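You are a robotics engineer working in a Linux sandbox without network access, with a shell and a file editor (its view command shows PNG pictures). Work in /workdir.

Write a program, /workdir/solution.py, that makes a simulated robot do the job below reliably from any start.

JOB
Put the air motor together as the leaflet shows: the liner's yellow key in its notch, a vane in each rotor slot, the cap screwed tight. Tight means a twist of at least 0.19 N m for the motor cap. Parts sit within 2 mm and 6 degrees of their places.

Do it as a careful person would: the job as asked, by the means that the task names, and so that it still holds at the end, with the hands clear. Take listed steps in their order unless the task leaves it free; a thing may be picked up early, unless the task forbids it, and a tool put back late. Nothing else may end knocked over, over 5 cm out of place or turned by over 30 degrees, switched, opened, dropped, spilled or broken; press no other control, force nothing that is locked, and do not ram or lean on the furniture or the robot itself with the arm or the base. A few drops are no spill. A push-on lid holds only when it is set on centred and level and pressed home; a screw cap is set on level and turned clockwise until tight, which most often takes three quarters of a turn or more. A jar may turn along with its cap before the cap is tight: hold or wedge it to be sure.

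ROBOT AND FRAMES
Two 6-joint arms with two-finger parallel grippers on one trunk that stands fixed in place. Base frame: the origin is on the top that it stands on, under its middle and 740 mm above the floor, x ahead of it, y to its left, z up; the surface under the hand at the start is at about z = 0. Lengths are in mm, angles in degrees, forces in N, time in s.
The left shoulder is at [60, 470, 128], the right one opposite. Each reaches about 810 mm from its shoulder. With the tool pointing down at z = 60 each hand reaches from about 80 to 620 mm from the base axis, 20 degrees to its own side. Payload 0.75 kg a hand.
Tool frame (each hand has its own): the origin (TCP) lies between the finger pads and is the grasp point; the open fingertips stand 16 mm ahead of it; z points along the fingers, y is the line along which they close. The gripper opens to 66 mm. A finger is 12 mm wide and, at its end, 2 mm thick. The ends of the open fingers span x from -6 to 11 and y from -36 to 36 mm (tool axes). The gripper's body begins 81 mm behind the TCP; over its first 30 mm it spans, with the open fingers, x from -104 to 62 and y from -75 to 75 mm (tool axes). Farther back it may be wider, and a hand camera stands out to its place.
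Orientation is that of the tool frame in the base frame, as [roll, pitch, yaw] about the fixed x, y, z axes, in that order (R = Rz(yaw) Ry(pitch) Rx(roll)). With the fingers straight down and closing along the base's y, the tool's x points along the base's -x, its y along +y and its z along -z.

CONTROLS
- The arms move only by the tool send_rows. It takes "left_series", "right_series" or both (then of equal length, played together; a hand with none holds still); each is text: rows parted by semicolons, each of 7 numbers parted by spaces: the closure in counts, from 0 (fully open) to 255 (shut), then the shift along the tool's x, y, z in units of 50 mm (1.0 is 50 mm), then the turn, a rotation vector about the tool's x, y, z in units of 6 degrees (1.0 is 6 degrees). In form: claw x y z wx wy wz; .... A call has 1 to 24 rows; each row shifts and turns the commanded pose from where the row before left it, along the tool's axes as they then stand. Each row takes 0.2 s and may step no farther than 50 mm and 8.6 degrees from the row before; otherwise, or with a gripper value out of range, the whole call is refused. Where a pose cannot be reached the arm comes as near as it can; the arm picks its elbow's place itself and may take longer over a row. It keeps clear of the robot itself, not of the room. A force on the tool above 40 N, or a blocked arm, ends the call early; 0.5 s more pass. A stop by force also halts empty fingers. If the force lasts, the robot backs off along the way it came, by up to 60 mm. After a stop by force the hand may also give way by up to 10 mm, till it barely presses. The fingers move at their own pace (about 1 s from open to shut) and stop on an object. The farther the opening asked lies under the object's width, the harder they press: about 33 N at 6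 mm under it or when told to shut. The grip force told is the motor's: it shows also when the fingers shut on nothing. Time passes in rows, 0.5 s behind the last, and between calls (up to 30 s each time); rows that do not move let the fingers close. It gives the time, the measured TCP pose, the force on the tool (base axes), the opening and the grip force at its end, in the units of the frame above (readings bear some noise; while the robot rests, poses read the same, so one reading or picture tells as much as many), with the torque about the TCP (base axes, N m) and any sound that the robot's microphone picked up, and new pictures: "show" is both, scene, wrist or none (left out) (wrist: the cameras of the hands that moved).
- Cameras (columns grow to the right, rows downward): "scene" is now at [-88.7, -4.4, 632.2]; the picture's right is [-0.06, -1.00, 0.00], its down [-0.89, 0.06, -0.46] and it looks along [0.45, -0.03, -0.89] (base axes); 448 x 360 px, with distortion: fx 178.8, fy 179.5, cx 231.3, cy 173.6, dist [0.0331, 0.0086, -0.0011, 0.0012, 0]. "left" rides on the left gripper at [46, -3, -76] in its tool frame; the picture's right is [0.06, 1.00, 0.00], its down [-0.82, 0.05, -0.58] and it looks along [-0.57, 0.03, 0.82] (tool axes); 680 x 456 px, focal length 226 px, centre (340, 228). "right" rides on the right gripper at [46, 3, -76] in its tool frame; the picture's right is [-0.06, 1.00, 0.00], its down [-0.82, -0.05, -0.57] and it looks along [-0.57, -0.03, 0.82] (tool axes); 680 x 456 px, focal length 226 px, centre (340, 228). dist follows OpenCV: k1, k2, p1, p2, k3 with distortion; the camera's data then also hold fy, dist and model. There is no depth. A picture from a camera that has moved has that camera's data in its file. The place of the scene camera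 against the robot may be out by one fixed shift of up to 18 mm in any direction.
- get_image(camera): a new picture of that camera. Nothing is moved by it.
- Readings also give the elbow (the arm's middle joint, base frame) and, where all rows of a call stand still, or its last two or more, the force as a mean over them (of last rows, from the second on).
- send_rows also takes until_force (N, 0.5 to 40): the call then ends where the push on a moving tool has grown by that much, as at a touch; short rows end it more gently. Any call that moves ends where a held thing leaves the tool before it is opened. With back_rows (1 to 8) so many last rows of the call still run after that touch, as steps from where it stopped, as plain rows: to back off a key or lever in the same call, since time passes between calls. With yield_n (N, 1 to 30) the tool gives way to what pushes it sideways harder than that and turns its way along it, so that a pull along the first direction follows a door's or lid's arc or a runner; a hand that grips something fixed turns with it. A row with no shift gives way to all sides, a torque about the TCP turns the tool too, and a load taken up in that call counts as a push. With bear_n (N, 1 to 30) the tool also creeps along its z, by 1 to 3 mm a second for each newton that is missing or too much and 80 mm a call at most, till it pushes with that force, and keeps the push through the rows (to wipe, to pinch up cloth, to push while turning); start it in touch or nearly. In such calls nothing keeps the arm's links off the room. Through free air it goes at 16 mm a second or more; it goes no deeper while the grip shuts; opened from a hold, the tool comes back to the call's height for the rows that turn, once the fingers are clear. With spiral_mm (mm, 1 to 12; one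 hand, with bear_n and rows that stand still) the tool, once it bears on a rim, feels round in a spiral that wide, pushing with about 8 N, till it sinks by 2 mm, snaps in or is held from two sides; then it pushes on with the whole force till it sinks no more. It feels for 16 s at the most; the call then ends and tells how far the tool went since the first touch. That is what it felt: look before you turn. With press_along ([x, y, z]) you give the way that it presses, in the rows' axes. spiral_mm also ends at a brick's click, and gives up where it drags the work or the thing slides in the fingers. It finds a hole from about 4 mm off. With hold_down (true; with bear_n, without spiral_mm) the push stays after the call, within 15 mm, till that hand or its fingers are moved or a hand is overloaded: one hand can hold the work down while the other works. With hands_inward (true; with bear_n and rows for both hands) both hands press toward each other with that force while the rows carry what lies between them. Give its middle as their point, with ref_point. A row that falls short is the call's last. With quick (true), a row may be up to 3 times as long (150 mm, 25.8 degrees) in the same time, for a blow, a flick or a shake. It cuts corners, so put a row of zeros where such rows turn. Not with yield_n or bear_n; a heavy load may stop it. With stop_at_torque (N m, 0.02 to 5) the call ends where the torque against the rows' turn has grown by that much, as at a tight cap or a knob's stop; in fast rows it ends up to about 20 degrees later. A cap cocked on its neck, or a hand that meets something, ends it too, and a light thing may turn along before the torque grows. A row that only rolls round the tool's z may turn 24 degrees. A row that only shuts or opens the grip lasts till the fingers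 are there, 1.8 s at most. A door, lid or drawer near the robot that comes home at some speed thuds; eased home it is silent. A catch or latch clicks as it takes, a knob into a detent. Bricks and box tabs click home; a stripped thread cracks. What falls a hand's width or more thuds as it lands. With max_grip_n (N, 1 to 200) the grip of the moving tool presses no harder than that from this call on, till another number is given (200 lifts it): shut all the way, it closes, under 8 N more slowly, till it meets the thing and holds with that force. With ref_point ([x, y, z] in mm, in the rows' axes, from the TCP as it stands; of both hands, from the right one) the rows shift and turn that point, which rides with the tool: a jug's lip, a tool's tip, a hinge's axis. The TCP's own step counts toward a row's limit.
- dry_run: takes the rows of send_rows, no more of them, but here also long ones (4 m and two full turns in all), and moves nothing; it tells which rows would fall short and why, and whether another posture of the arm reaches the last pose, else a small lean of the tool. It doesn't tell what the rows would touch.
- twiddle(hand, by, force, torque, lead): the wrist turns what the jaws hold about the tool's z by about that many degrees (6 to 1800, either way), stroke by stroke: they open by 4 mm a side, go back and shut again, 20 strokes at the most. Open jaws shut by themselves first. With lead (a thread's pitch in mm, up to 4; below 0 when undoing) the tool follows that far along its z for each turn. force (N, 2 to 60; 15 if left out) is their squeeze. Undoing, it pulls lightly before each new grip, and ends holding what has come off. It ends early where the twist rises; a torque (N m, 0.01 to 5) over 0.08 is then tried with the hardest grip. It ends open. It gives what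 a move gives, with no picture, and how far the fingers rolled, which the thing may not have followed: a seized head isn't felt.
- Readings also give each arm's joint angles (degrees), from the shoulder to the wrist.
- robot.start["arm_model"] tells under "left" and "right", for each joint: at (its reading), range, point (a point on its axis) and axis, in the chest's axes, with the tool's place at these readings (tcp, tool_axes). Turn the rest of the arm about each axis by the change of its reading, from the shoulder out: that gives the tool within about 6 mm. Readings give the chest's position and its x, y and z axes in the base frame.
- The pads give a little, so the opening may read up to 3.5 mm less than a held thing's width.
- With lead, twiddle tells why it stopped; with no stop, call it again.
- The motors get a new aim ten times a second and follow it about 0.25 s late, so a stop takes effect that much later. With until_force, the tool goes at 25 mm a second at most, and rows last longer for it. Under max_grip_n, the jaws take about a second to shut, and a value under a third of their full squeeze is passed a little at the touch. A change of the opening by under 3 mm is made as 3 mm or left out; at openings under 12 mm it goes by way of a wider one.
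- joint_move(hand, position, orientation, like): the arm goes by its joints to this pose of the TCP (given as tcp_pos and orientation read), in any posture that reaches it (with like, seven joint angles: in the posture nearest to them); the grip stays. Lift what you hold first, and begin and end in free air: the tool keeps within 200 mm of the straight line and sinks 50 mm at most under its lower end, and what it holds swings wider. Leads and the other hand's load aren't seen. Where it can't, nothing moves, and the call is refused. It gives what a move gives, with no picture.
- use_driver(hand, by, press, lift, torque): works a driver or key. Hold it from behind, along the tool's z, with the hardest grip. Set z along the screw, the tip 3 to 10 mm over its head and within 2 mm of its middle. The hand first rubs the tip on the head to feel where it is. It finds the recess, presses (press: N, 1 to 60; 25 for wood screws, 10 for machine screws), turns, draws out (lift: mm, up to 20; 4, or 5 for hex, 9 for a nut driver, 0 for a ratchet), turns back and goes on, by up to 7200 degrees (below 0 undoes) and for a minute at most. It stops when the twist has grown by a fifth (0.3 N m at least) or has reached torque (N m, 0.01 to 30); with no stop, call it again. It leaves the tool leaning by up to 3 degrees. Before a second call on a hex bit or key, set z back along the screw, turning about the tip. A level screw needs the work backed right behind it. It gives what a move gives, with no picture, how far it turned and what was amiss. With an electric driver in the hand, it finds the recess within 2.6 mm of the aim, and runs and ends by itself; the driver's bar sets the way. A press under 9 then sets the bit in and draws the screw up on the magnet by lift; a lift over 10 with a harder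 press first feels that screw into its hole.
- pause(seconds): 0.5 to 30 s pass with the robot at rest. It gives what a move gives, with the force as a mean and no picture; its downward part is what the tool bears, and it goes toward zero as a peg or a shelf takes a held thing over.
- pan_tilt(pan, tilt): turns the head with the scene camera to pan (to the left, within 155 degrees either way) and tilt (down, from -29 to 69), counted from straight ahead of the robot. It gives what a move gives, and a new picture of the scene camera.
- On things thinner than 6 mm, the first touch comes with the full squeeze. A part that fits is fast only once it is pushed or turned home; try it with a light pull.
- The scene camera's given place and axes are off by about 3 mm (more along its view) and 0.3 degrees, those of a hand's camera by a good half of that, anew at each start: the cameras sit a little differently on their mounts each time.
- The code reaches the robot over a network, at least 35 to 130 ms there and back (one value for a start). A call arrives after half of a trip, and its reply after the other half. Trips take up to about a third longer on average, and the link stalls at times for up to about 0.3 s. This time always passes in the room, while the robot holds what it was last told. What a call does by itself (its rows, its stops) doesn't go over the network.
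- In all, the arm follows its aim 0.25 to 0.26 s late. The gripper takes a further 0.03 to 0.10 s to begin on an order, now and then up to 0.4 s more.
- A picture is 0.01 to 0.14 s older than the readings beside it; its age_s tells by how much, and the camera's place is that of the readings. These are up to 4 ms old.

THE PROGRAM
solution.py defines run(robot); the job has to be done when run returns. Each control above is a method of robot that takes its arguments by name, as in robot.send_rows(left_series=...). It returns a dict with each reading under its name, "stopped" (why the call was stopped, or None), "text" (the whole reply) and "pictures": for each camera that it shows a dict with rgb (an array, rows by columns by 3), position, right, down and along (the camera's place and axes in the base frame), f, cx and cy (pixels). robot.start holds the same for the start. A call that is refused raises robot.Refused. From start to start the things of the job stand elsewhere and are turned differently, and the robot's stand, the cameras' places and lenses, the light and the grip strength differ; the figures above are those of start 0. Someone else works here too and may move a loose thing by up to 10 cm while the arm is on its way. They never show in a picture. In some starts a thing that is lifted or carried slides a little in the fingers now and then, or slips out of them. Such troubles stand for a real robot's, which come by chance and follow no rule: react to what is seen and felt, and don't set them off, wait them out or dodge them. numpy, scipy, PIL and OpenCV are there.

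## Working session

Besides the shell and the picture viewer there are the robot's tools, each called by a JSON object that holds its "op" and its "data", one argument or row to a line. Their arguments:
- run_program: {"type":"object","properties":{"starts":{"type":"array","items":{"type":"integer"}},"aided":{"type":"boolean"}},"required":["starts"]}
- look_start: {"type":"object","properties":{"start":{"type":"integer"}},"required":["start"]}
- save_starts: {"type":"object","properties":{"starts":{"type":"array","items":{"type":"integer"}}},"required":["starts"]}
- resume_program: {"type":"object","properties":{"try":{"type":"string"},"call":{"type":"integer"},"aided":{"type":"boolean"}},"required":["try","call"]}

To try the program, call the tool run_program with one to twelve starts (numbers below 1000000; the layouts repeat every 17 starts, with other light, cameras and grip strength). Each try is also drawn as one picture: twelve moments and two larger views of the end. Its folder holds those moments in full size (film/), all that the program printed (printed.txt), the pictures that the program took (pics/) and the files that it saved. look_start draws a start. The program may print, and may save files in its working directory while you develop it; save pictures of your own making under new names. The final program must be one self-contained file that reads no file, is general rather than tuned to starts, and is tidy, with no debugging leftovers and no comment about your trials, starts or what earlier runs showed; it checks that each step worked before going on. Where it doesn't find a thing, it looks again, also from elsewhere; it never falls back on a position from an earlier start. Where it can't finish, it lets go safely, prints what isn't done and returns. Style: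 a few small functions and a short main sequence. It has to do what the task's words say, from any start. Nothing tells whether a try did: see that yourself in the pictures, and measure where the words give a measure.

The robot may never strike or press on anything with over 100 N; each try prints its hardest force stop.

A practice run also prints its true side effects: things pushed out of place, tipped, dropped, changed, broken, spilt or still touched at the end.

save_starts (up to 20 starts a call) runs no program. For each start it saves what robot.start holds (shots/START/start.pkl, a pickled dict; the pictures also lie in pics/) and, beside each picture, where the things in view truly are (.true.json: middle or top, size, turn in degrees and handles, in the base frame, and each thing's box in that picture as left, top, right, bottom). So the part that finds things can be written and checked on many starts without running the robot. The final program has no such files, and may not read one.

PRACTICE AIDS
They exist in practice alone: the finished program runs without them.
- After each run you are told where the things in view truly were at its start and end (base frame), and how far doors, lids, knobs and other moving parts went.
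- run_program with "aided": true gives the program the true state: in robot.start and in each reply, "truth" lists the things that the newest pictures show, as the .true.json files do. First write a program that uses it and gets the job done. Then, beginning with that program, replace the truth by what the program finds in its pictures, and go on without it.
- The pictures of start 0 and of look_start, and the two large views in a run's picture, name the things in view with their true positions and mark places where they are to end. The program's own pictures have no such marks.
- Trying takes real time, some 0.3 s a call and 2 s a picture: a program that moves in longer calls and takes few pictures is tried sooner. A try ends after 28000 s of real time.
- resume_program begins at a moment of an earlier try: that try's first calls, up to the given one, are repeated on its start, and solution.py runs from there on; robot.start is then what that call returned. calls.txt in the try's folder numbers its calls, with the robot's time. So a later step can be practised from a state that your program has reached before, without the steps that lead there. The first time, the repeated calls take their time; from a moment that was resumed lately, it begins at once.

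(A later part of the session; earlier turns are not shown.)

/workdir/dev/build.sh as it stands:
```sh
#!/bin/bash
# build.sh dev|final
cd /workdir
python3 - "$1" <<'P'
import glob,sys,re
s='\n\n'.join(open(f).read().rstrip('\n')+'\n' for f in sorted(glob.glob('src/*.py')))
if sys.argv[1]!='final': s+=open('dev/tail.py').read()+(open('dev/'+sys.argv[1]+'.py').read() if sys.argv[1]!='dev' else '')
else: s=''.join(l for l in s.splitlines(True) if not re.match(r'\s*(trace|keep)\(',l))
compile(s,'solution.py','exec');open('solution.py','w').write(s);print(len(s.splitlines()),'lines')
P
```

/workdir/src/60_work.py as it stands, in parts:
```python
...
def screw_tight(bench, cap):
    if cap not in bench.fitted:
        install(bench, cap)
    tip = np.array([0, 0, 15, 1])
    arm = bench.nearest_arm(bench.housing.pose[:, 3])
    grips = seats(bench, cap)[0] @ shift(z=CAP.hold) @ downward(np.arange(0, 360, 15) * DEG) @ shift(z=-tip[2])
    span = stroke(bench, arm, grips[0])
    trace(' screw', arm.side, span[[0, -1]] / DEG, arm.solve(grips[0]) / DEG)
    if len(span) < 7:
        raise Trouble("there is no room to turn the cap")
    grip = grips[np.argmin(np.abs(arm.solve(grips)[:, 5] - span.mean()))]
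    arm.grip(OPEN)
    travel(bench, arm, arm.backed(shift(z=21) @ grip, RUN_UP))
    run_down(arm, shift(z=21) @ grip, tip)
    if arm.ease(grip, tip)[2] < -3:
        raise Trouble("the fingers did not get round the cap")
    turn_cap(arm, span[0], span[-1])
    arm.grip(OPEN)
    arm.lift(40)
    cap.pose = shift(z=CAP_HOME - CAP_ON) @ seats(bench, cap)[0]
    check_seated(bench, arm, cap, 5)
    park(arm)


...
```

```bash
cd /workdir; sed -i 's/check_seated(bench, arm, cap, 5)/check_seated(bench, arm, cap, 3.5)/' src/60_work.py; dev/build.sh dev
```

```text
1402 lines
```

{"op": "run_program", "data": {
  "starts": [136,137,138,139,140,141,142,143,150,151,152,169],
  "aided": true
}}

```text
start 136: the program ran to its end; ended at 849 s after 768 calls; force stops 0; side effects: none; picture: runs/034_start136/film.png
truly, at the start (base frame, mm): slotted rotor middle [211.0, 37.0, 27.0], turned -149.0 degrees; rotor vane middle [266.0, 253.0, 21.0], turned -17.0 degrees; rotor vane middle [256.0, 219.0, 21.0], turned -17.0 degrees; rotor vane middle [246.0, 184.0, 21.0], turned -17.0 degrees; rotor vane middle [235.0, 150.0, 21.0], turned -17.0 degrees; cylinder liner middle [414.0, -102.0, 17.0], turned 23.0 degrees; brass end plate middle [405.0, -232.0, 5.0], turned 168.0 degrees; motor cap middle [252.0, -175.0, 22.0], turned 152.0 degrees; vane block middle [261.0, 234.0, 8.0], turned -107.0 degrees; leaflet middle [602.0, -15.0, 133.0], turned -88.0 degrees
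truly, at the end (base frame, mm): slotted rotor middle [345.0, -50.0, 79.0], turned 78.0 degrees; rotor vane middle [333.0, -48.0, 79.0], turned -11.0 degrees; rotor vane middle [358.0, -53.0, 79.0], turned -11.0 degrees; rotor vane middle [342.0, -61.0, 79.0], turned -101.0 degrees; rotor vane middle [347.0, -37.0, 79.0], turned -101.0 degrees; cylinder liner middle [344.0, -50.0, 79.0], turned -89.0 degrees; brass end plate middle [344.0, -50.0, 101.0], turned -175.0 degrees; motor cap middle [345.0, -50.0, 89.0], turned 153.0 degrees; vane block middle [262.0, 231.0, 8.0], turned -106.0 degrees; notebook middle [675.0, 430.0, 7.0], turned -84.0 degrees
Trouble: the right arm was stopped in row 7 (right hand): the held thing left the tool; the commanded pose is now the measured one.
The air motor is together and its cap is tight.

start 137: the program ran to its end; ended at 749 s after 675 calls; force stops 0; side effects: none; picture: runs/034_start137/film.png
truly, at the start (base frame, mm): slotted rotor middle [151.0, 203.0, 27.0], turned -105.0 degrees; rotor vane middle [255.0, 269.0, 21.0], turned 11.0 degrees; rotor vane middle [261.0, 234.0, 21.0], turned 11.0 degrees; rotor vane middle [268.0, 199.0, 21.0], turned 11.0 degrees; rotor vane middle [275.0, 163.0, 21.0], turned 11.0 degrees; cylinder liner middle [277.0, -75.0, 17.0], turned 13.0 degrees; brass end plate middle [327.0, -176.0, 5.0], turned 75.0 degrees; motor cap middle [426.0, -55.0, 22.0], turned 71.0 degrees; vane block middle [258.0, 250.0, 8.0], turned -79.0 degrees; leaflet middle [654.0, 153.0, 133.0], turned -90.0 degrees
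truly, at the end (base frame, mm): slotted rotor middle [345.0, 50.0, 79.0], turned -91.0 degrees; brass end plate middle [345.0, 51.0, 101.0], turned 91.0 degrees; motor cap middle [345.0, 50.0, 89.0], turned 86.0 degrees; vane block middle [258.0, 252.0, 8.0], turned -79.0 degrees
The air motor is together and its cap is tight.

start 138: the program ran to its end; ended at 824 s after 700 calls; force stops 0; side effects: none; picture: runs/034_start138/film.png
truly, at the start (base frame, mm): slotted rotor middle [443.0, -28.0, 27.0], turned -49.0 degrees; rotor vane middle [391.0, 138.0, 21.0], turned 29.0 degrees; rotor vane middle [409.0, 107.0, 21.0], turned 29.0 degrees; rotor vane middle [426.0, 75.0, 21.0], turned 29.0 degrees; rotor vane middle [444.0, 44.0, 21.0], turned 29.0 degrees; cylinder liner middle [172.0, -275.0, 17.0], turned 147.0 degrees; brass end plate middle [372.0, -284.0, 5.0], turned -154.0 degrees; motor cap middle [271.0, -120.0, 22.0], turned -136.0 degrees; vane block middle [401.0, 121.0, 8.0], turned -61.0 degrees; leaflet middle [635.0, -113.0, 133.0], turned -89.0 degrees
truly, at the end (base frame, mm): slotted rotor middle [295.0, 0.0, 79.0], turned -23.0 degrees; rotor vane middle [300.0, 12.0, 79.0], turned -114.0 degrees; rotor vane middle [285.0, 5.0, 79.0], turned -23.0 degrees; rotor vane middle [306.0, -5.0, 79.0], turned -24.0 degrees; rotor vane middle [290.0, -11.0, 79.0], turned -115.0 degrees; cylinder liner middle [294.0, 0.0, 79.0], turned -90.0 degrees; motor cap middle [295.0, 0.0, 89.0], turned -135.0 degrees; vane block middle [400.0, 123.0, 8.0], turned -61.0 degrees; notebook middle [625.0, 480.0, 7.0], turned -84.0 degrees; torch middle [665.0, -470.0, 22.0], turned -105.0 degrees
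The air motor is together and its cap is tight.

start 139: the program ran to its end; ended at 760 s after 656 calls; force stops 0; side effects: none; picture: runs/034_start139/film.png
truly, at the start (base frame, mm): slotted rotor middle [165.0, 287.0, 27.0], turned -98.0 degrees; rotor vane middle [271.0, 230.0, 21.0], turned -4.0 degrees; rotor vane middle [268.0, 194.0, 21.0], turned -4.0 degrees; rotor vane middle [265.0, 158.0, 21.0], turned -4.0 degrees; cylinder liner middle [423.0, 28.0, 17.0], turned 101.0 degrees; brass end plate middle [424.0, -190.0, 5.0], turned 179.0 degrees; motor cap middle [132.0, -346.0, 22.0], turned 150.0 degrees; vane block middle [272.0, 246.0, 8.0], turned -94.0 degrees; leaflet middle [635.0, 95.0, 133.0], turned -86.0 degrees
truly, at the end (base frame, mm): slotted rotor middle [295.0, 0.0, 79.0], turned -108.0 degrees; brass end plate middle [295.0, 0.0, 101.0], turned -149.0 degrees; motor cap middle [295.0, 0.0, 89.0], turned 152.0 degrees; vane block middle [274.0, 249.0, 8.0], turned -93.0 degrees; notebook middle [625.0, 480.0, 7.0], turned -84.0 degrees; torch middle [665.0, -470.0, 22.0], turned -105.0 degrees
The air motor is together and its cap is tight.

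start 140: the program ran to its end; ended at 789 s after 655 calls; force stops 0; side effects: none; picture: runs/034_start140/film.png
truly, at the start (base frame, mm): slotted rotor middle [244.0, -9.0, 27.0], turned -23.0 degrees; rotor vane middle [283.0, 151.0, 21.0], turned -28.0 degrees; rotor vane middle [266.0, 119.0, 21.0], turned -28.0 degrees; rotor vane middle [249.0, 88.0, 21.0], turned -28.0 degrees; rotor vane middle [232.0, 56.0, 21.0], turned -28.0 degrees; cylinder liner middle [305.0, -244.0, 17.0], turned -145.0 degrees; brass end plate middle [372.0, -40.0, 5.0], turned 87.0 degrees; motor cap middle [85.0, -75.0, 22.0], turned 102.0 degrees; vane block middle [273.0, 133.0, 8.0], turned -118.0 degrees; leaflet middle [538.0, 8.0, 133.0], turned -84.0 degrees; notebook middle [525.0, 380.0, 7.0], turned -84.0 degrees
truly, at the end (base frame, mm): slotted rotor middle [195.0, -100.0, 79.0], turned -24.0 degrees; rotor vane middle [200.0, -89.0, 79.0], turned -113.0 degrees; rotor vane middle [184.0, -95.0, 79.0], turned -25.0 degrees; rotor vane middle [205.0, -104.0, 79.0], turned -23.0 degrees; rotor vane middle [189.0, -111.0, 79.0], turned 67.0 degrees; cylinder liner middle [193.0, -100.0, 79.0], turned -90.0 degrees; brass end plate middle [194.0, -100.0, 101.0], turned 71.0 degrees; motor cap middle [195.0, -100.0, 89.0], turned 120.0 degrees; notebook middle [525.0, 380.0, 7.0], turned -84.0 degrees; vane block middle [276.0, 137.0, 8.0], turned -118.0 degrees; torch middle [565.0, -570.0, 22.0], turned -105.0 degrees
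The air motor is together and its cap is tight.

start 141: the program ran to its end; ended at 750 s after 666 calls; force stops 0; side effects: none; picture: runs/034_start141/film.png
truly, at the start (base frame, mm): slotted rotor middle [279.0, 244.0, 27.0], turned -103.0 degrees; cylinder liner middle [196.0, -361.0, 17.0], turned -84.0 degrees; brass end plate middle [179.0, -71.0, 5.0], turned -18.0 degrees; motor cap middle [30.0, 103.0, 22.0], turned 80.0 degrees; torch middle [565.0, -420.0, 22.0], turned -105.0 degrees; notebook middle [525.0, 530.0, 7.0], turned -84.0 degrees; vane block middle [189.0, 235.0, 8.0], turned -76.0 degrees; masking tape middle [565.0, -820.0, 13.0], turned -90.0 degrees
truly, at the end (base frame, mm): slotted rotor middle [195.0, 50.0, 79.0], turned -121.0 degrees; brass end plate middle [196.0, 50.0, 101.0], turned -4.0 degrees; motor cap middle [195.0, 50.0, 89.0], turned -55.0 degrees; vane block middle [191.0, 234.0, 8.0], turned -76.0 degrees; torch middle [565.0, -420.0, 22.0], turned -105.0 degrees; notebook middle [525.0, 530.0, 7.0], turned -84.0 degrees
The air motor is together and its cap is tight.

start 142: the program ran to its end; ended at 738 s after 665 calls; force stops 0; side effects: none; picture: runs/034_start142/film.png
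truly, at the start (base frame, mm): slotted rotor middle [199.0, 95.0, 27.0], turned 108.0 degrees; rotor vane middle [293.0, 258.0, 21.0], turned 34.0 degrees; rotor vane middle [313.0, 228.0, 21.0], turned 34.0 degrees; rotor vane middle [333.0, 198.0, 21.0], turned 34.0 degrees; rotor vane middle [353.0, 168.0, 21.0], turned 34.0 degrees; cylinder liner middle [276.0, 62.0, 17.0], turned 50.0 degrees; brass end plate middle [173.0, -191.0, 5.0], turned 0.0 degrees; motor cap middle [185.0, -286.0, 22.0], turned 93.0 degrees; leaflet middle [503.0, -124.0, 133.0], turned -93.0 degrees; vane block middle [305.0, 241.0, 8.0], turned -56.0 degrees
truly, at the end (base frame, mm): slotted rotor middle [295.0, -50.0, 79.0], turned 77.0 degrees; rotor vane middle [293.0, -61.0, 79.0], turned -102.0 degrees; rotor vane middle [283.0, -47.0, 79.0], turned -14.0 degrees; rotor vane middle [298.0, -37.0, 79.0], turned -103.0 degrees; rotor vane middle [308.0, -53.0, 79.0], turned -13.0 degrees; cylinder liner middle [293.0, -50.0, 79.0], turned -89.0 degrees; brass end plate middle [295.0, -49.0, 101.0], turned -15.0 degrees; motor cap middle [295.0, -50.0, 89.0], turned 93.0 degrees; vane block middle [306.0, 239.0, 8.0], turned -56.0 degrees; leaflet middle [503.0, -124.0, 133.0], turned -93.0 degrees; notebook middle [625.0, 430.0, 7.0], turned -84.0 degrees; torch middle [665.0, -520.0, 22.0], turned -105.0 degrees
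The air motor is together and its cap is tight.

start 143: the program ran to its end; ended at 642 s after 467 calls; force stops 0; side effects: none; picture: runs/034_start143/film.png
truly, at the start (base frame, mm): slotted rotor middle [404.0, 225.0, 27.0], turned 55.0 degrees; rotor vane middle [233.0, 177.0, 21.0], turned 9.0 degrees; rotor vane middle [239.0, 142.0, 21.0], turned 9.0 degrees; rotor vane middle [245.0, 106.0, 21.0], turned 9.0 degrees; rotor vane middle [250.0, 70.0, 21.0], turned 9.0 degrees; cylinder liner middle [384.0, -173.0, 17.0], turned 119.0 degrees; brass end plate middle [306.0, -349.0, 5.0], turned 13.0 degrees; motor cap middle [264.0, -50.0, 22.0], turned -98.0 degrees; vane block middle [237.0, 157.0, 8.0], turned -81.0 degrees; leaflet middle [623.0, -127.0, 133.0], turned -73.0 degrees
truly, at the end (base frame, mm): slotted rotor middle [345.0, -50.0, 79.0], turned -8.0 degrees; cylinder liner middle [384.0, -173.0, 17.0], turned 119.0 degrees; brass end plate middle [306.0, -349.0, 5.0], turned 13.0 degrees; motor cap middle [264.0, -50.0, 22.0], turned -98.0 degrees; vane block middle [237.0, 157.0, 8.0], turned -81.0 degrees
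Trouble: the rotor is not where it was.
Trouble: the fingers did not get round the liner.
Trouble: the fingers did not get round the liner.
Trouble: the fingers did not get round the liner.
Trouble: the fingers did not get round the liner.
Trouble: the fingers did not get round the liner.
Trouble: the fingers did not get round the liner.
Trouble: the fingers did not get round the liner.
Trouble: the fingers did not get round the liner.
Not done: fit the liner, fit the vane, fit the vane, fit the vane, fit the vane, fit the end plate, fit the cap, screw the cap tight.

start 150: the program ran to its end; ended at 785 s after 665 calls; force stops 0; side effects: none; picture: runs/034_start150/film.png
truly, at the start (base frame, mm): slotted rotor middle [375.0, 217.0, 27.0], turned 169.0 degrees; cylinder liner middle [102.0, -71.0, 17.0], turned 54.0 degrees; brass end plate middle [258.0, -217.0, 5.0], turned -113.0 degrees; motor cap middle [322.0, -48.0, 22.0], turned 145.0 degrees; leaflet middle [552.0, 117.0, 133.0], turned -81.0 degrees; vane block middle [124.0, 229.0, 8.0], turned -94.0 degrees
truly, at the end (base frame, mm): slotted rotor middle [245.0, 50.0, 79.0], turned 155.0 degrees; brass end plate middle [245.0, 51.0, 101.0], turned -81.0 degrees; motor cap middle [245.0, 50.0, 89.0], turned 131.0 degrees; vane block middle [125.0, 227.0, 8.0], turned -93.0 degrees; notebook middle [575.0, 530.0, 7.0], turned -84.0 degrees; torch middle [615.0, -420.0, 22.0], turned -105.0 degrees; leaflet middle [552.0, 117.0, 133.0], turned -81.0 degrees
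The air motor is together and its cap is tight.

start 151: the program ran to its end; ended at 728 s after 644 calls; force stops 0; side effects: none; picture: runs/034_start151/film.png
truly, at the start (base frame, mm): slotted rotor middle [316.0, 52.0, 27.0], turned 176.0 degrees; rotor vane middle [138.0, 178.0, 21.0], turned -26.0 degrees; rotor vane middle [122.0, 145.0, 21.0], turned -26.0 degrees; cylinder liner middle [220.0, -241.0, 17.0], turned -12.0 degrees; brass end plate middle [307.0, -207.0, 5.0], turned -165.0 degrees; motor cap middle [229.0, -517.0, 22.0], turned 76.0 degrees; vane block middle [129.0, 160.0, 8.0], turned -116.0 degrees; leaflet middle [504.0, -205.0, 133.0], turned -77.0 degrees; notebook middle [575.0, 380.0, 7.0], turned -84.0 degrees
truly, at the end (base frame, mm): slotted rotor middle [245.0, -100.0, 79.0], turned 162.0 degrees; rotor vane middle [233.0, -96.0, 79.0], turned -19.0 degrees; rotor vane middle [249.0, -86.0, 79.0], turned -110.0 degrees; cylinder liner middle [243.0, -100.0, 79.0], turned -90.0 degrees; brass end plate middle [245.0, -99.0, 101.0], turned -119.0 degrees; motor cap middle [245.0, -100.0, 89.0], turned 156.0 degrees; leaflet middle [504.0, -205.0, 133.0], turned -77.0 degrees; notebook middle [575.0, 380.0, 7.0], turned -84.0 degrees; vane block middle [129.0, 159.0, 8.0], turned -116.0 degrees; torch middle [615.0, -570.0, 22.0], turned -105.0 degrees
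The air motor is together and its cap is tight.

start 152: the program ran to its end; ended at 973 s after 851 calls; force stops 0; side effects: none; picture: runs/034_start152/film.png
truly, at the start (base frame, mm): slotted rotor middle [385.0, -35.0, 17.0], turned -88.0 degrees; rotor vane middle [336.0, 177.0, 21.0], turned -24.0 degrees; rotor vane middle [321.0, 144.0, 21.0], turned -24.0 degrees; rotor vane middle [307.0, 111.0, 21.0], turned -24.0 degrees; rotor vane middle [292.0, 78.0, 21.0], turned -24.0 degrees; cylinder liner middle [282.0, -226.0, 17.0], turned -107.0 degrees; brass end plate middle [169.0, -65.0, 5.0], turned -60.0 degrees; motor cap middle [298.0, -349.0, 22.0], turned 172.0 degrees; vane block middle [328.0, 159.0, 8.0], turned -114.0 degrees; leaflet middle [559.0, -133.0, 133.0], turned -106.0 degrees; notebook middle [625.0, 380.0, 7.0], turned -84.0 degrees
truly, at the end (base frame, mm): slotted rotor middle [295.0, -100.0, 79.0], turned -31.0 degrees; cylinder liner middle [293.0, -100.0, 79.0], turned -89.0 degrees; brass end plate middle [295.0, -100.0, 101.0], turned -74.0 degrees; motor cap middle [295.0, -100.0, 89.0], turned -171.0 degrees; vane block middle [332.0, 164.0, 8.0], turned -114.0 degrees; notebook middle [625.0, 380.0, 7.0], turned -84.0 degrees; leaflet middle [559.0, -133.0, 133.0], turned -106.0 degrees
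Trouble: the liner is not where it was.
Trouble: the right arm was stopped in row 6 (right hand): the held thing left the tool; the commanded pose is now the measured one.
The air motor is together and its cap is tight.

start 169: the program ran to its end; ended at 856 s after 745 calls; force stops 0; side effects: none; picture: runs/034_start169/film.png
truly, at the start (base frame, mm): slotted rotor middle [385.0, -35.0, 17.0], turned -88.0 degrees; rotor vane middle [336.0, 177.0, 21.0], turned -24.0 degrees; rotor vane middle [321.0, 144.0, 21.0], turned -24.0 degrees; rotor vane middle [307.0, 111.0, 21.0], turned -24.0 degrees; rotor vane middle [292.0, 78.0, 21.0], turned -24.0 degrees; cylinder liner middle [282.0, -226.0, 17.0], turned -107.0 degrees; brass end plate middle [169.0, -65.0, 5.0], turned -60.0 degrees; motor cap middle [298.0, -349.0, 22.0], turned 172.0 degrees; vane block middle [328.0, 159.0, 8.0], turned -114.0 degrees; leaflet middle [559.0, -133.0, 133.0], turned -106.0 degrees
truly, at the end (base frame, mm): slotted rotor middle [295.0, -100.0, 79.0], turned -124.0 degrees; rotor vane middle [285.0, -94.0, 79.0], turned -34.0 degrees; rotor vane middle [288.0, -111.0, 79.0], turned -124.0 degrees; rotor vane middle [306.0, -107.0, 79.0], turned -33.0 degrees; rotor vane middle [302.0, -88.0, 79.0], turned -123.0 degrees; cylinder liner middle [293.0, -100.0, 79.0], turned -88.0 degrees; brass end plate middle [295.0, -100.0, 101.0], turned -74.0 degrees; motor cap middle [295.0, -100.0, 89.0], turned -152.0 degrees; vane block middle [331.0, 160.0, 8.0], turned -114.0 degrees; notebook middle [625.0, 380.0, 7.0], turned -84.0 degrees; leaflet middle [559.0, -133.0, 133.0], turned -106.0 degrees
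The air motor is together and its cap is tight.
```

```bash
cd /workdir; python3 dev/sum.py 034 | grep -vE " slip |tight|done|143.*TROUBLE" | cut -c1-170; awk '$1>=195 && $1<=262' runs/034_start143/trace.txt | sed 's/  */ /g' | cut -c1-170 | grep -v around | head -60
```

```text
== 034_start136 768 end 937 robot 772 | insp r0.77 r0.72 l0.78 p0.91 c0.94 
  gates 0.3 | 0.6 | 1.4z2 1.8 0.9z3 | 2.0 1.7 1.0z2 | 1.3z2 | 0.6 | 1.6 0.8 | 1.1 | | 
  low 644:housing 0.37
   93 TROUBLE the right arm was stopped in row 7 (right hand): the held thing left the tool; the commanded pose is now the measured one
== 034_start137 675 end 841 robot 691 | insp r0.81 l0.83 p0.88 c0.94 
  gates 1.5 0.2 | 0.4 | 0.1 | 0.7 | 0.9 | 0.1 | 1.8 1.3z2 | 1.4 0.4 | | 
== 034_start138 700 end 926 robot 781 | insp r0.82 l0.95 p0.93 c0.94 
  gates 0.5 | 0.1 | 0.8 | 1.0 | 0.9 | 0.7 | 1.2 | 1.4 1.9 1.6 | | 
== 034_start139 656 end 860 robot 722 | insp r0.85 l0.86 p0.92 c0.78 
  gates 1.1 | 0.8 | 0.8 | 1.2 | 0.1 | 1.1 | 0.9 | 1.6z3 1.1 | | 
== 034_start140 655 end 946 robot 736 | insp r0.86 l0.94 p0.94 c0.92 
  gates 0.5 | 0.9 | 0.9 | 1.3 1.2z-5 | 0.5 | 0.5 | 0.4 | 0.8 | | 
== 034_start141 666 end 930 robot 699 | insp r0.82 l0.96 p0.92 c0.89 
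  gates 1.7 0.7 | 0.8 | 1.6 0.7 | 0.3 | 0.5 | 0.7 | 0.4 | 0.6 | | 
  low 545:housing 0.21
== 034_start142 665 end 841 robot 704 | insp r0.87 l0.83 p0.91 c0.92 
  gates 0.4 | 0.3 | 1.0 | 1.2 | 1.5 0.7 | 0.6 | 0.5 | 1.0 | | 
  low 545:housing 0.38
== 034_start143 467 end 696 robot 487 | insp r0.84 r0.76 l0.67 l0.69 l0.70 l0.65 l0.67 l0.66 l0.65 l0.70 
  gates 0.7 | 
  low 68:sight rotor 0.0
   68 TROUBLE the rotor is not where it was
   157 WIGGLE T[347, -51, 87] y-8 t178
   197 TROUBLE the fingers did not get round the liner
   234 TROUBLE the fingers did not get round the liner
   271 TROUBLE the fingers did not get round the liner
   308 TROUBLE the fingers did not get round the liner
   345 TROUBLE the fingers did not get round the liner
   380 TROUBLE the fingers did not get round the liner
   417 TROUBLE the fingers did not get round the liner
   455 TROUBLE the fingers did not get round the liner
== 034_start150 665 end 882 robot 717 | insp r0.74 l0.88 p0.92 c0.92 
  gates 1.0 | 1.1 | 1.1 | 0.6 | 1.1 | 1.0 | 2.3 0.8 | 0.8 | | 
   401 WIGGLE T[241, 41, 111] y-117 t1 T[125, 227, 8] y-93 t0
== 034_start151 644 end 800 robot 655 | insp r0.74 l0.92 p0.92 c0.67 
  gates 0.9 | 0.5 | 1.0 | 1.2z3 | 0.9 | 0.7 | 0.9 | 1.2 | | 
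  low 333:rotor 0.05, 521:housing 0.44
== 034_start152 851 end 1012 robot 833 | insp r0.68 r0.67 l0.83 l0.89 p0.89 c0.96 c0.95 
  gates 0.4 | 0.3 | 1.3 | 0.8 | 1.2z3 | 0.2 | 0.6 | 1.0 | | 
  low 222:sight liner 0.0, 347:housing 0.42
   222 TROUBLE the liner is not where it was
   659 TROUBLE the right arm was stopped in row 6 (right hand): the held thing left the tool; the commanded pose is now the measured one
== 034_start169 745 end 922 robot 755 | insp r0.68 r0.61 l0.92 p0.90 c0.95 
  gates 0.5 | 0.3 | 0.7 | 0.8 | 1.2 | 1.6z3 7.5 7.1 | 1.1 | 0.6 | | 
  low 623:housing 0.35
   495 WIGGLE T[286, -110, 112] y-124 t2 T[331, 160, 8] y-114 t0
195 ease [-0.73 0.02 -2.08] push -0.0 [2.2, 0.5, 3.5]
196 ease [ 0.07 -0.07 -0.68] push -0.0 [2.5, 1.4, 3.0]
197 sight liner 0.63 [-2.61 -1.99 -1.26 0.06 -0.39 0.59] T[384, -173, 17] y119 t0
197 TROUBLE the fingers did not get round the liner
204 slack 7 [ 1.29 2.17 5.68 0.44 -0.56 -0.09]
205 lift [ 2.1 2.55 36.98 0.2 -0.29 -0.12]
208 in place [0.92 0.76 0.91 0.88]
221 inspect liner [0.68 0.69 0.69 0.68 0.46 0.52 0.45 0.69 0.48] [195, 202, 204, 189, -36, 24, -56, 196, -14] [ 1.81 3.01 1.37 -0.19 0.81 -3.86] tilt 0 T[384, -173, 17] y
221 plan liner 1.17 right lean 0 q [ 43.8 25.22 93.34 -3.07 63.84 -136.21]
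226 sight liner 0.77 [ 0.98 -1.06 -0.17 0.21 -0.37 2.71] T[384, -173, 17] y119 t0
226 plan liner 0.98 right lean -1 q [ 43.63 24.93 93.87 -3.14 63.18 -139.05]
228 ease [ -3.98 -0.39 -19.22] push 0.0 [2.9, 0.6, 3.6]
229 ease [ -3.02 0.54 -14.24] push -0.5 [2.5, 2.2, 4.2]
230 ease [ -1.63 0.66 -10.24] push 0.0 [2.2, 1.6, 3.7]
231 ease [-0.66 1.18 -5.45] push -0.3 [1.3, 0.8, 4.5]
232 ease [-0.99 0.7 -2.27] push 0.1 [0.8, 0.9, 3.1]
233 ease [-0.21 -0.2 -0.29] push -0.4 [0.7, 0.5, 3.4]
234 sight liner 0.72 [-2.65 -1.84 -0.76 0.19 -0.46 -0.26] T[384, -173, 17] y119 t0
234 TROUBLE the fingers did not get round the liner
241 slack 7 [ 1.52 2.57 5.31 0.53 -0.46 -0.09]
242 lift [ 2.12 3.05 38.02 0.4 -0.3 0.08]
245 in place [0.92 0.76 0.91 0.88]
258 inspect liner [0.67 0.7 0.68 0.68 0.53 0.49 0.46 0.68 0.47] [179, 213, 191, 193, 31, -7, -41, 191, -30] [ 1.9 3.13 1.01 -0.02 -0.2 -2.94] tilt 1 T[384, -173, 17] y119
258 plan liner 1.17 right lean 4 q [ 42.72 27.19 90.04 -0.76 68.5 -152.82]
```

```bash
cd /workdir && wc -l src/*.py && cat src/60_work.py
```

```text
   82 src/00_head.py
  185 src/10_arm.py
  207 src/20_see.py
  120 src/30_shapes.py
   93 src/40_calib.py
  160 src/45_survey.py
  144 src/50_plan.py
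  375 src/60_work.py
 1366 total
# ------------------------------------------------------------------ close looks

def move_along(things, pose):
    """Notes a new pose for the first thing. The others ride with it."""
    move = pose @ inv(things[0].pose)
    for thing in things:
        if thing.pose is not None:
            thing.pose = move @ thing.pose


def sight_block(bench, view, reach):
    block, others = bench.block, bench.things(bench.block)
    guess = best_match(BLOCK, block.pose @ turn(2, np.array([-3, 0, 3]) * DEG), grid(reach, 1.5), [view], 1.5, others)[1]
    seen = fit(BLOCK, guess, [view], doubt(3, 1.5, 0.1, 3), others)
    trace('  block', round(seen.share, 2), gap(seen.pose, block.pose) * U)
    if seen.share > 0.6:
        move_along(bench.loose([block, *bench.vanes]), seen.pose)


def sight_motor(bench, view, *held):
    """Finds out where this hand sees the housing, and how the rotor stands in it."""
    housing, rotor = bench.housing, bench.rotor
    seen = fit(HOUSING, housing.pose, [view], doubt(0.7, 0.7, 0.02, 0.2), [*bench.things(housing), *held])
    trace('  housing', round(seen.share, 2), gap(seen.pose, housing.pose) * U)
    if seen.share > 0.5:
        move_along([housing, *bench.fitted], seen.pose)
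    if rotor in bench.fitted and bench.plate not in (*bench.fitted, *held):
        others, steps = [*bench.things(rotor), *held], 11 if len(bench.fitted) == 1 else 5
        guess = best_match(ROTOR, rotor.pose @ turn(2, np.arange(-steps, steps + 1) * 4 * DEG), grid(1, 1), [view], 1.2, others)[1]
        seen = fit(ROTOR, guess, [view], doubt(0.7, 0.3, 0.1, 5), others)
        trace('  rotor', round(seen.share, 2), gap(seen.pose, rotor.pose) * U)
        if seen.share > 0.45:
            move_along([rotor, *(vane for vane in bench.vanes if vane in bench.fitted)], seen.pose)


def accept(thing, seen, least):
    """Takes a sighting for the part's pose, or else counts the part as missing."""
    if seen.share < least:
        thing.misses.append(middle(thing))
        thing.pose = None
        raise Trouble(f"the {thing.shape.name} is not where it was")
    thing.pose = seen.pose


def look_around(bench, spot):
    """Close pictures of a spot on the table from three sides."""
    arm, views = bench.nearest_arm(spot), []
    arm.grip(OPEN)
    for yaw in (0, -110, 110, 55, -55):
        q = viewpoints(arm, spot + [0, 0, 20], yaw, 20, 95)
        q = q[crowding(bench, arm, q, OPEN, []) < 2]
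        if len(q) and len(views) < 3:
            travel(bench, arm, arm.tool(q[0]))
            views.append(arm.look())
            trace('  around', yaw, shown(arm, 'around', []))
    return views


def inspect(bench, thing):
    """Finds out how a loose part stands or lies."""
    shape, others, views = thing.shape, bench.things(thing), look_around(bench, middle(thing))
    if not views:
        return
    guesses = [thing.pose, *shift(*middle(thing)) @ shape.rests]
    guesses = [pose for _, pose in matches(shape, guesses, grid(24, 2), views, 2.0, others)[:6]]
    if shape.name not in EITHER_WAY_UP:
        guesses.append(guesses[0] @ turned_over(shape))
    if shape is LINER:
        guesses += [best_match(KEY, guess @ spins(3), grid(2, 1), views, 1.2, others)[1] for guess in guesses[::6]]
    fits = [fit(shape, guess, views, doubt(3, 1, 2 if aslant(guess) else 0.3, 10), others, FAR_FIT) for guess in guesses]
    seen = max(fits, key=lambda seen: seen.proof)
    trace('  inspect', shape.name, np.array([f.share for f in fits]), [int(f.proof) for f in fits], gap(seen.pose, thing.pose) * U, 'tilt', round(tilt(seen.pose) / DEG), shown(bench.nearest_arm(middle(thing)), 'inspect', [(shape, seen.pose)], look=True))
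    accept(thing, seen, 0.35)


def sight(bench, arm, thing, reach):
    """Finds out where this hand sees a loose part, within that reach of where it is expected."""
    view, shape, others = arm.look(), thing.shape, bench.things(thing)
    if shape is VANE:
        sight_block(bench, view, 2 * reach)
    guess = best_match(shape, [thing.pose], grid(reach, 0.75), [view], 1.2, others)[1]
    spread = doubt(1, 0.4, 0.5, 0.5) if shape is VANE else doubt(3, 1, 1.5 if aslant(guess) else 0.3, 5)
    seen = fit(shape, guess, [view], spread, others)
    trace('  sight', shape.name, round(seen.share, 2), gap(seen.pose, thing.pose) * U, shown(arm, 'sight', [(shape, seen.pose)]))
    accept(thing, seen, 0.38)


def sight_held(bench, thing):
    """Finds out how the part sits in the fingers, in which it may have slid or swivelled."""
    arm, shape, others = thing.arm, thing.shape, bench.things()
    view, tool = arm.look(), arm.tool()
    if not holds(arm, shape):
        raise Trouble(f"the {shape.name} has slipped out")
    steps = [1, 0.5, 1, 0, 0, 0] if shape is VANE else [1.5, 0.5, 1.5, 0.6 * DEG, 3 * DEG, 2 * DEG]
    spread = np.diag(steps) @ np.kron(np.eye(2), tool[:3, :3].T)
    seen = fit(shape, tool @ thing.held, [view], spread, others)
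    if shape is not VANE:  # a vane shows edge-on, which tells no more than where its end is
        slips = tool @ PAD @ turn(1, np.arange(-24, 25, 4) * DEG) @ inv(PAD) @ thing.held
        guess = best_match(shape, slips, grid(8, 1)[:, [0, 2, 1]] @ tool[:3, :3].T, [view], 1.5, others)[1]
        slipped = fit(shape, guess, [view], spread, others)
        seen = slipped if slipped.share > seen.share + 0.08 else seen
    trace('  held', shape.name, round(seen.share, 2), gap(inv(tool) @ seen.pose, thing.held) * U, 'w', arm.width(), shown(arm, 'held', [(shape, seen.pose)]))
    if shape is not VANE and seen.share < 0.3:
        raise Trouble(f"the {shape.name} can't be made out in the fingers")
    thing.held, thing.pose = inv(tool) @ seen.pose, seen.pose
    return view


def check_seated(bench, arm, thing, tolerance):
    """Looks whether a part that was let go shows in its seat. If not, it counts as loose again."""
    view, heights = arm.look(), np.arange(-2, 16, 0.5)
    sight_motor(bench, view)
    score, pose = best_match(thing.shape, [thing.pose], grid(0.7, 0.7, heights), [view], 1.0, bench.things(thing))
    trace(' done', thing.shape.name, round(score, 2), 'height', round(pose[2, 3] - thing.pose[2, 3], 1), shown(arm, 'done', [(thing.shape, thing.pose)]))
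    if score < 0.2 or pose[2, 3] > thing.pose[2, 3] + tolerance:
        bench.fitted.remove(thing)
        thing.pose = pose if score >= 0.2 else None
        raise Trouble(f"the {thing.shape.name} is not in its seat")


# ------------------------------------------------------------------ taking a part

def holds(arm, shape):
    return arm.claw == 255 and max(shape.width - 4.5, 0.9) < arm.width() < shape.width + 2


def find(bench, thing):
    if thing.pose is None or not all_in_place(bench):
        survey(bench)
    if thing.pose is None:
        raise Trouble(f"the {thing.shape.name} was not found")
    if thing.shape is not VANE:
        inspect(bench, thing)


def approach(bench, thing, goals):
    """Brings an open hand just above a part, looking and planning until both agree."""
    for looks in range(5):
        clear = shift(z=thing.shape.width / 2 + 15 if aslant(thing.pose) else thing.shape.top - thing.shape.hold + 6)
        cost, arm, thing.pose, grip = plan(bench, thing, thing.pose, goals)
        if arm is None:
            raise Trouble(f"no hand can get at the {thing.shape.name}")
        stand = arm.backed(clear @ thing.pose @ grip, RUN_UP)
        trace(' plan', thing.shape.name, round(cost, 2), arm.side, 'lean', round(np.arcsin(stand[2, 0]) / -DEG), 'q', arm.solve(thing.pose @ grip) / DEG)
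        if looks and norm(gap(stand, arm.tool(arm.aim)) * [1, 1, 0.3, 40, 40, 40]) < 12:
            run_down(arm, clear @ thing.pose @ grip, PAD[:, 3])
            return arm, grip
        arm.grip(opening(thing.shape))
        travel(bench, arm, stand)
        sight(bench, arm, thing, 6)
    raise Trouble(f"the {thing.shape.name} won't show clearly")


def take(bench, thing, goals):
    arm, grip = approach(bench, thing, goals)
    sight(bench, arm, thing, 2)
    if norm(gap(thing.pose @ grip, arm.tool())[:2]) > 3 or arm.ease(thing.pose @ grip, PAD[:, 3])[2] < -2.5:
        raise Trouble(f"the fingers did not get round the {thing.shape.name}")
    arm.grip(0)
    trace('  grip', arm.width(), arm.reading[arm.side + '_grip_force'], gap(arm.tool(), thing.pose @ grip) * U)
    if not holds(arm, thing.shape):
        raise Trouble(f"the fingers missed the {thing.shape.name}")
    held = inv(arm.tool()) @ thing.pose
    off_middle = carry(held, np.array([[0, 0, thing.shape.hold]]))[0, 1]
    thing.arm, thing.held, thing.taken_from = arm, shift(y=-off_middle) @ held, thing.pose
    arm.lift(28)
    view = sight_held(bench, thing)
    if thing.shape is VANE:
        sight_block(bench, view, 9)


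# ------------------------------------------------------------------ putting a part

ENTRY = {"rotor": 9.8, "liner": 33.5, "vane": 33.4, "end plate": 9.2, "cap": 34}  # how far above its seat a part enters
RELEASE = {"rotor": 0, "liner": 0, "vane": 14, "end plate": 0, "cap": -1}  # and how far above it the fingers open


def seats(bench, thing):
    """The poses in which a part may end."""
    housing = bench.housing.pose
    if thing.shape is ROTOR:  # slots aslant to the arm that brings the vanes, so that it can lean along each
        slants = turn(2, bearing(bench.arms[0], housing[:, 3]) + np.array([38, 45, 52]) * DEG)[:, None] @ QUARTERS
        return shift(*housing[:3, 3] + [0, 0, FLOOR - 9.8]) @ slants.reshape(-1, 4, 4)
    if thing.shape is LINER:
        return housing @ shift(z=FLOOR) @ spins(360)
    if thing.shape is VANE:
        return bench.rotor.pose @ QUARTERS[bench.vanes.index(thing)] @ shift(11.9, 0, 9.8) @ spins(180)
    if thing.shape is PLATE:
        return shift(*(bench.rotor.pose - housing)[:2, 3]) @ housing @ shift(z=LINER_TOP) @ spins(15)
    return housing @ shift(z=CAP_ON) @ spins(15)


def line_up(bench, thing):
    """Brings the held part to just above where it enters, and gives its seat."""
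    arm, above = thing.arm, shift(z=ENTRY[thing.shape.name] + 2)
    for _ in range(3):
        rise(arm)
        travel(bench, arm, arm.backed(above @ best_goal(bench, thing, seats(bench, thing)) @ inv(thing.held), RUN_UP))
        sight_motor(bench, sight_held(bench, thing), thing)
        seat = best_goal(bench, thing, seats(bench, thing))
        run_down(arm, above @ seat @ inv(thing.held), thing.held[:, 3])
        sight_held(bench, thing)
        miss = gap(above @ seat, thing.pose)
        trace('  gate', miss * U, 'q', arm.joints() / DEG)
        if norm(miss[:2]) < 1.3 and norm(miss[3:]) < 2.5 * DEG:
            break
    return seat


def lower(thing, pose, tolerance=3):
    """Eases the held part down to a pose, with a wiggle where it catches, and stops pressing there."""
    arm, lag, free = thing.arm, thing.arm.aim - thing.arm.joints(), thing.arm.sag()
    for press in (9, 13, 17):
        if press > 9:
            trace('  WIGGLE', shown(arm, 'wiggle', [(thing.shape, pose)], look=True))
            arm.wiggle(8 * DEG)
        if arm.ease(pose @ inv(thing.held), thing.held[:, 3], free + press - arm.sag())[2] > -tolerance:
            return arm.play([arm.joints() + lag])
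    raise Trouble(f"the {thing.shape.name} does not go in")


def let_go(thing, pose):
    arm, thing.arm, thing.pose = thing.arm, None, pose
    arm.grip(min(thing.shape.width + 12, OPEN))
    arm.lift(34)


def set_down(bench, thing, pose):
    """Puts the held part on the table, by touch."""
    arm, gate = thing.arm, shift(z=16) @ pose @ inv(thing.held)
    travel(bench, arm, arm.backed(gate, RUN_UP))
    run_down(arm, gate, thing.held[:, 3])
    lower(thing, shift(z=-2) @ pose, np.inf)
    let_go(thing, pose)
    park(arm)


def fetch(bench, thing, goals):
    """Takes a part for one of these goals, by way of a better spot if it lies awkwardly."""
    if thing.shape is not VANE and plan(bench, thing, thing.pose, lambda _: goals).effort > AWKWARD:
        moves = stopovers(bench, thing, lambda _: goals)
        take(bench, thing, lambda pose: moves @ pose)
        set_down(bench, thing, best_goal(bench, thing, moves @ thing.taken_from))
        inspect(bench, thing)
    take(bench, thing, lambda _: goals)


def tip(bench, thing, angle):
    """Sets a part down tipped by this angle: upright, on its side or upside down."""
    length = 2 * centre(thing.shape)[2]
    rests = tipped(angle, (thing.shape.width if angle == 90 else length) / 2, length, roomy_spots(bench, thing), spins(15))
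    fetch(bench, thing, rests)
    set_down(bench, thing, best_goal(bench, thing, rests))
    inspect(bench, thing)


def install(bench, thing):
    """Takes a part to its seat. One that has fallen over is first stood up, by quarter turns."""
    if thing.arm is None:
        find(bench, thing)
        for _ in range(4):
            if thing.shape.name not in EITHER_WAY_UP and tilt(thing.pose) > 45 * DEG:
                tip(bench, thing, 0 if aslant(thing.pose) else 90)
        fetch(bench, thing, seats(bench, thing))
    arm, seat = thing.arm, line_up(bench, thing)
    lower(thing, shift(z=RELEASE[thing.shape.name]) @ seat)
    let_go(thing, seat)
    bench.fitted.append(thing)
    check_seated(bench, arm, thing, np.inf if thing.shape is VANE else 5)
    park(arm)


# ------------------------------------------------------------------ screwing the cap

def stroke(bench, arm, grip):
    """From where to where the last joint can turn with the hand on the cap."""
    q = np.tile(arm.solve(grip), (29, 1))
    q[:, 5] = np.linspace(-140, 140, 29) * DEG
    free = np.isfinite(effort(bench, arm, arm.tool(q), OPEN, bench.fitted))
    span = max((list(run) for able, run in groupby(range(29), free.item) if able), key=len, default=[])
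    return q[span, 5]


def turn_cap(arm, start, end):
    """Turns the cap, stroke by stroke, until it resists. Gives the twist that it then bears."""
    for _ in range(int(6 * 360 * DEG / (end - start))):
        idle = abs(arm.roll(start))
        arm.grip(0)
        if not holds(arm, CAP):
            raise Trouble("the fingers missed the cap")
        twists = [0]
        while arm.aim[5] < end:
            twists.append(arm.roll(arm.aim[5] + (20 if twists[-1] < 0.1 else 5) * DEG) - idle)
            if min(twists[-2:]) > 0.3 or min(twists[-12:]) > 0.22:
                trace('  tight', _, round(idle, 2), np.array(twists))
                return min(twists[-2:])
        trace('  stroke', _, round(idle, 2), np.array(twists), arm.tool()[:3, 3])
        arm.grip(OPEN)
    raise Trouble("the cap turns without getting tight")


def screw_tight(bench, cap):
    if cap not in bench.fitted:
        install(bench, cap)
    tip = np.array([0, 0, 15, 1])
    arm = bench.nearest_arm(bench.housing.pose[:, 3])
    grips = seats(bench, cap)[0] @ shift(z=CAP.hold) @ downward(np.arange(0, 360, 15) * DEG) @ shift(z=-tip[2])
    span = stroke(bench, arm, grips[0])
    trace(' screw', arm.side, span[[0, -1]] / DEG, arm.solve(grips[0]) / DEG)
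    if len(span) < 7:
        raise Trouble("there is no room to turn the cap")
    grip = grips[np.argmin(np.abs(arm.solve(grips)[:, 5] - span.mean()))]
    arm.grip(OPEN)
    travel(bench, arm, arm.backed(shift(z=21) @ grip, RUN_UP))
    run_down(arm, shift(z=21) @ grip, tip)
    if arm.ease(grip, tip)[2] < -3:
        raise Trouble("the fingers did not get round the cap")
    turn_cap(arm, span[0], span[-1])
    arm.grip(OPEN)
    arm.lift(40)
    cap.pose = shift(z=CAP_HOME - CAP_ON) @ seats(bench, cap)[0]
    check_seated(bench, arm, cap, 3.5)
    park(arm)


# ------------------------------------------------------------------ the job

def withdraw(bench):
    """Both hands up and clear, with a part that is still held, or else with open fingers."""
    for arm in bench.arms:
        held = [thing for thing in bench.parts if thing.arm is arm]
        if not held and arm.claw == 255:
            arm.grip(min(arm.width() + 14, OPEN))
        if arm.tool()[2, 3] < 160:
            arm.lift(35)
        park(arm)
        for thing in held:
            if not holds(arm, thing.shape):
                thing.arm = thing.pose = None


def put_back(bench, things):
    """Sets down, where it came from, whichever of these things is still held."""
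    for thing in things:
        if thing.arm is not None:
            set_down(bench, thing, thing.taken_from)


def insist(bench, step, *arguments, tries=8):
    """Whether a step worked out. After a trouble the hands draw back and try it again."""
    for attempt in range(tries):
        try:
            if attempt:
                withdraw(bench)
            if attempt in (2, 4, 6):
                put_back(bench, [bench.rotor, bench.liner, bench.plate, bench.cap])
            step(bench, *arguments)
            return True
        except (Trouble, bench.robot.Refused) as trouble:
            print(f"Trouble: {trouble}.")
            trace('TROUBLE', trouble)
    return False


def run(robot):
    bench = Bench(robot)
    keep(bench)
    steps = [("find the housing", calibrate), *((f"fit the {part.shape.name}", install, part) for part in bench.parts),
             ("screw the cap tight", screw_tight, bench.cap)]
    while steps and insist(bench, *steps[0][1:]):
        steps.pop(0)
    if steps:
        insist(bench, withdraw, tries=2)
        insist(bench, put_back, bench.parts, tries=2)
    print("Not done: " + ", ".join(step[0] for step in steps) + "." if steps else "The air motor is together and its cap is tight.")
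```

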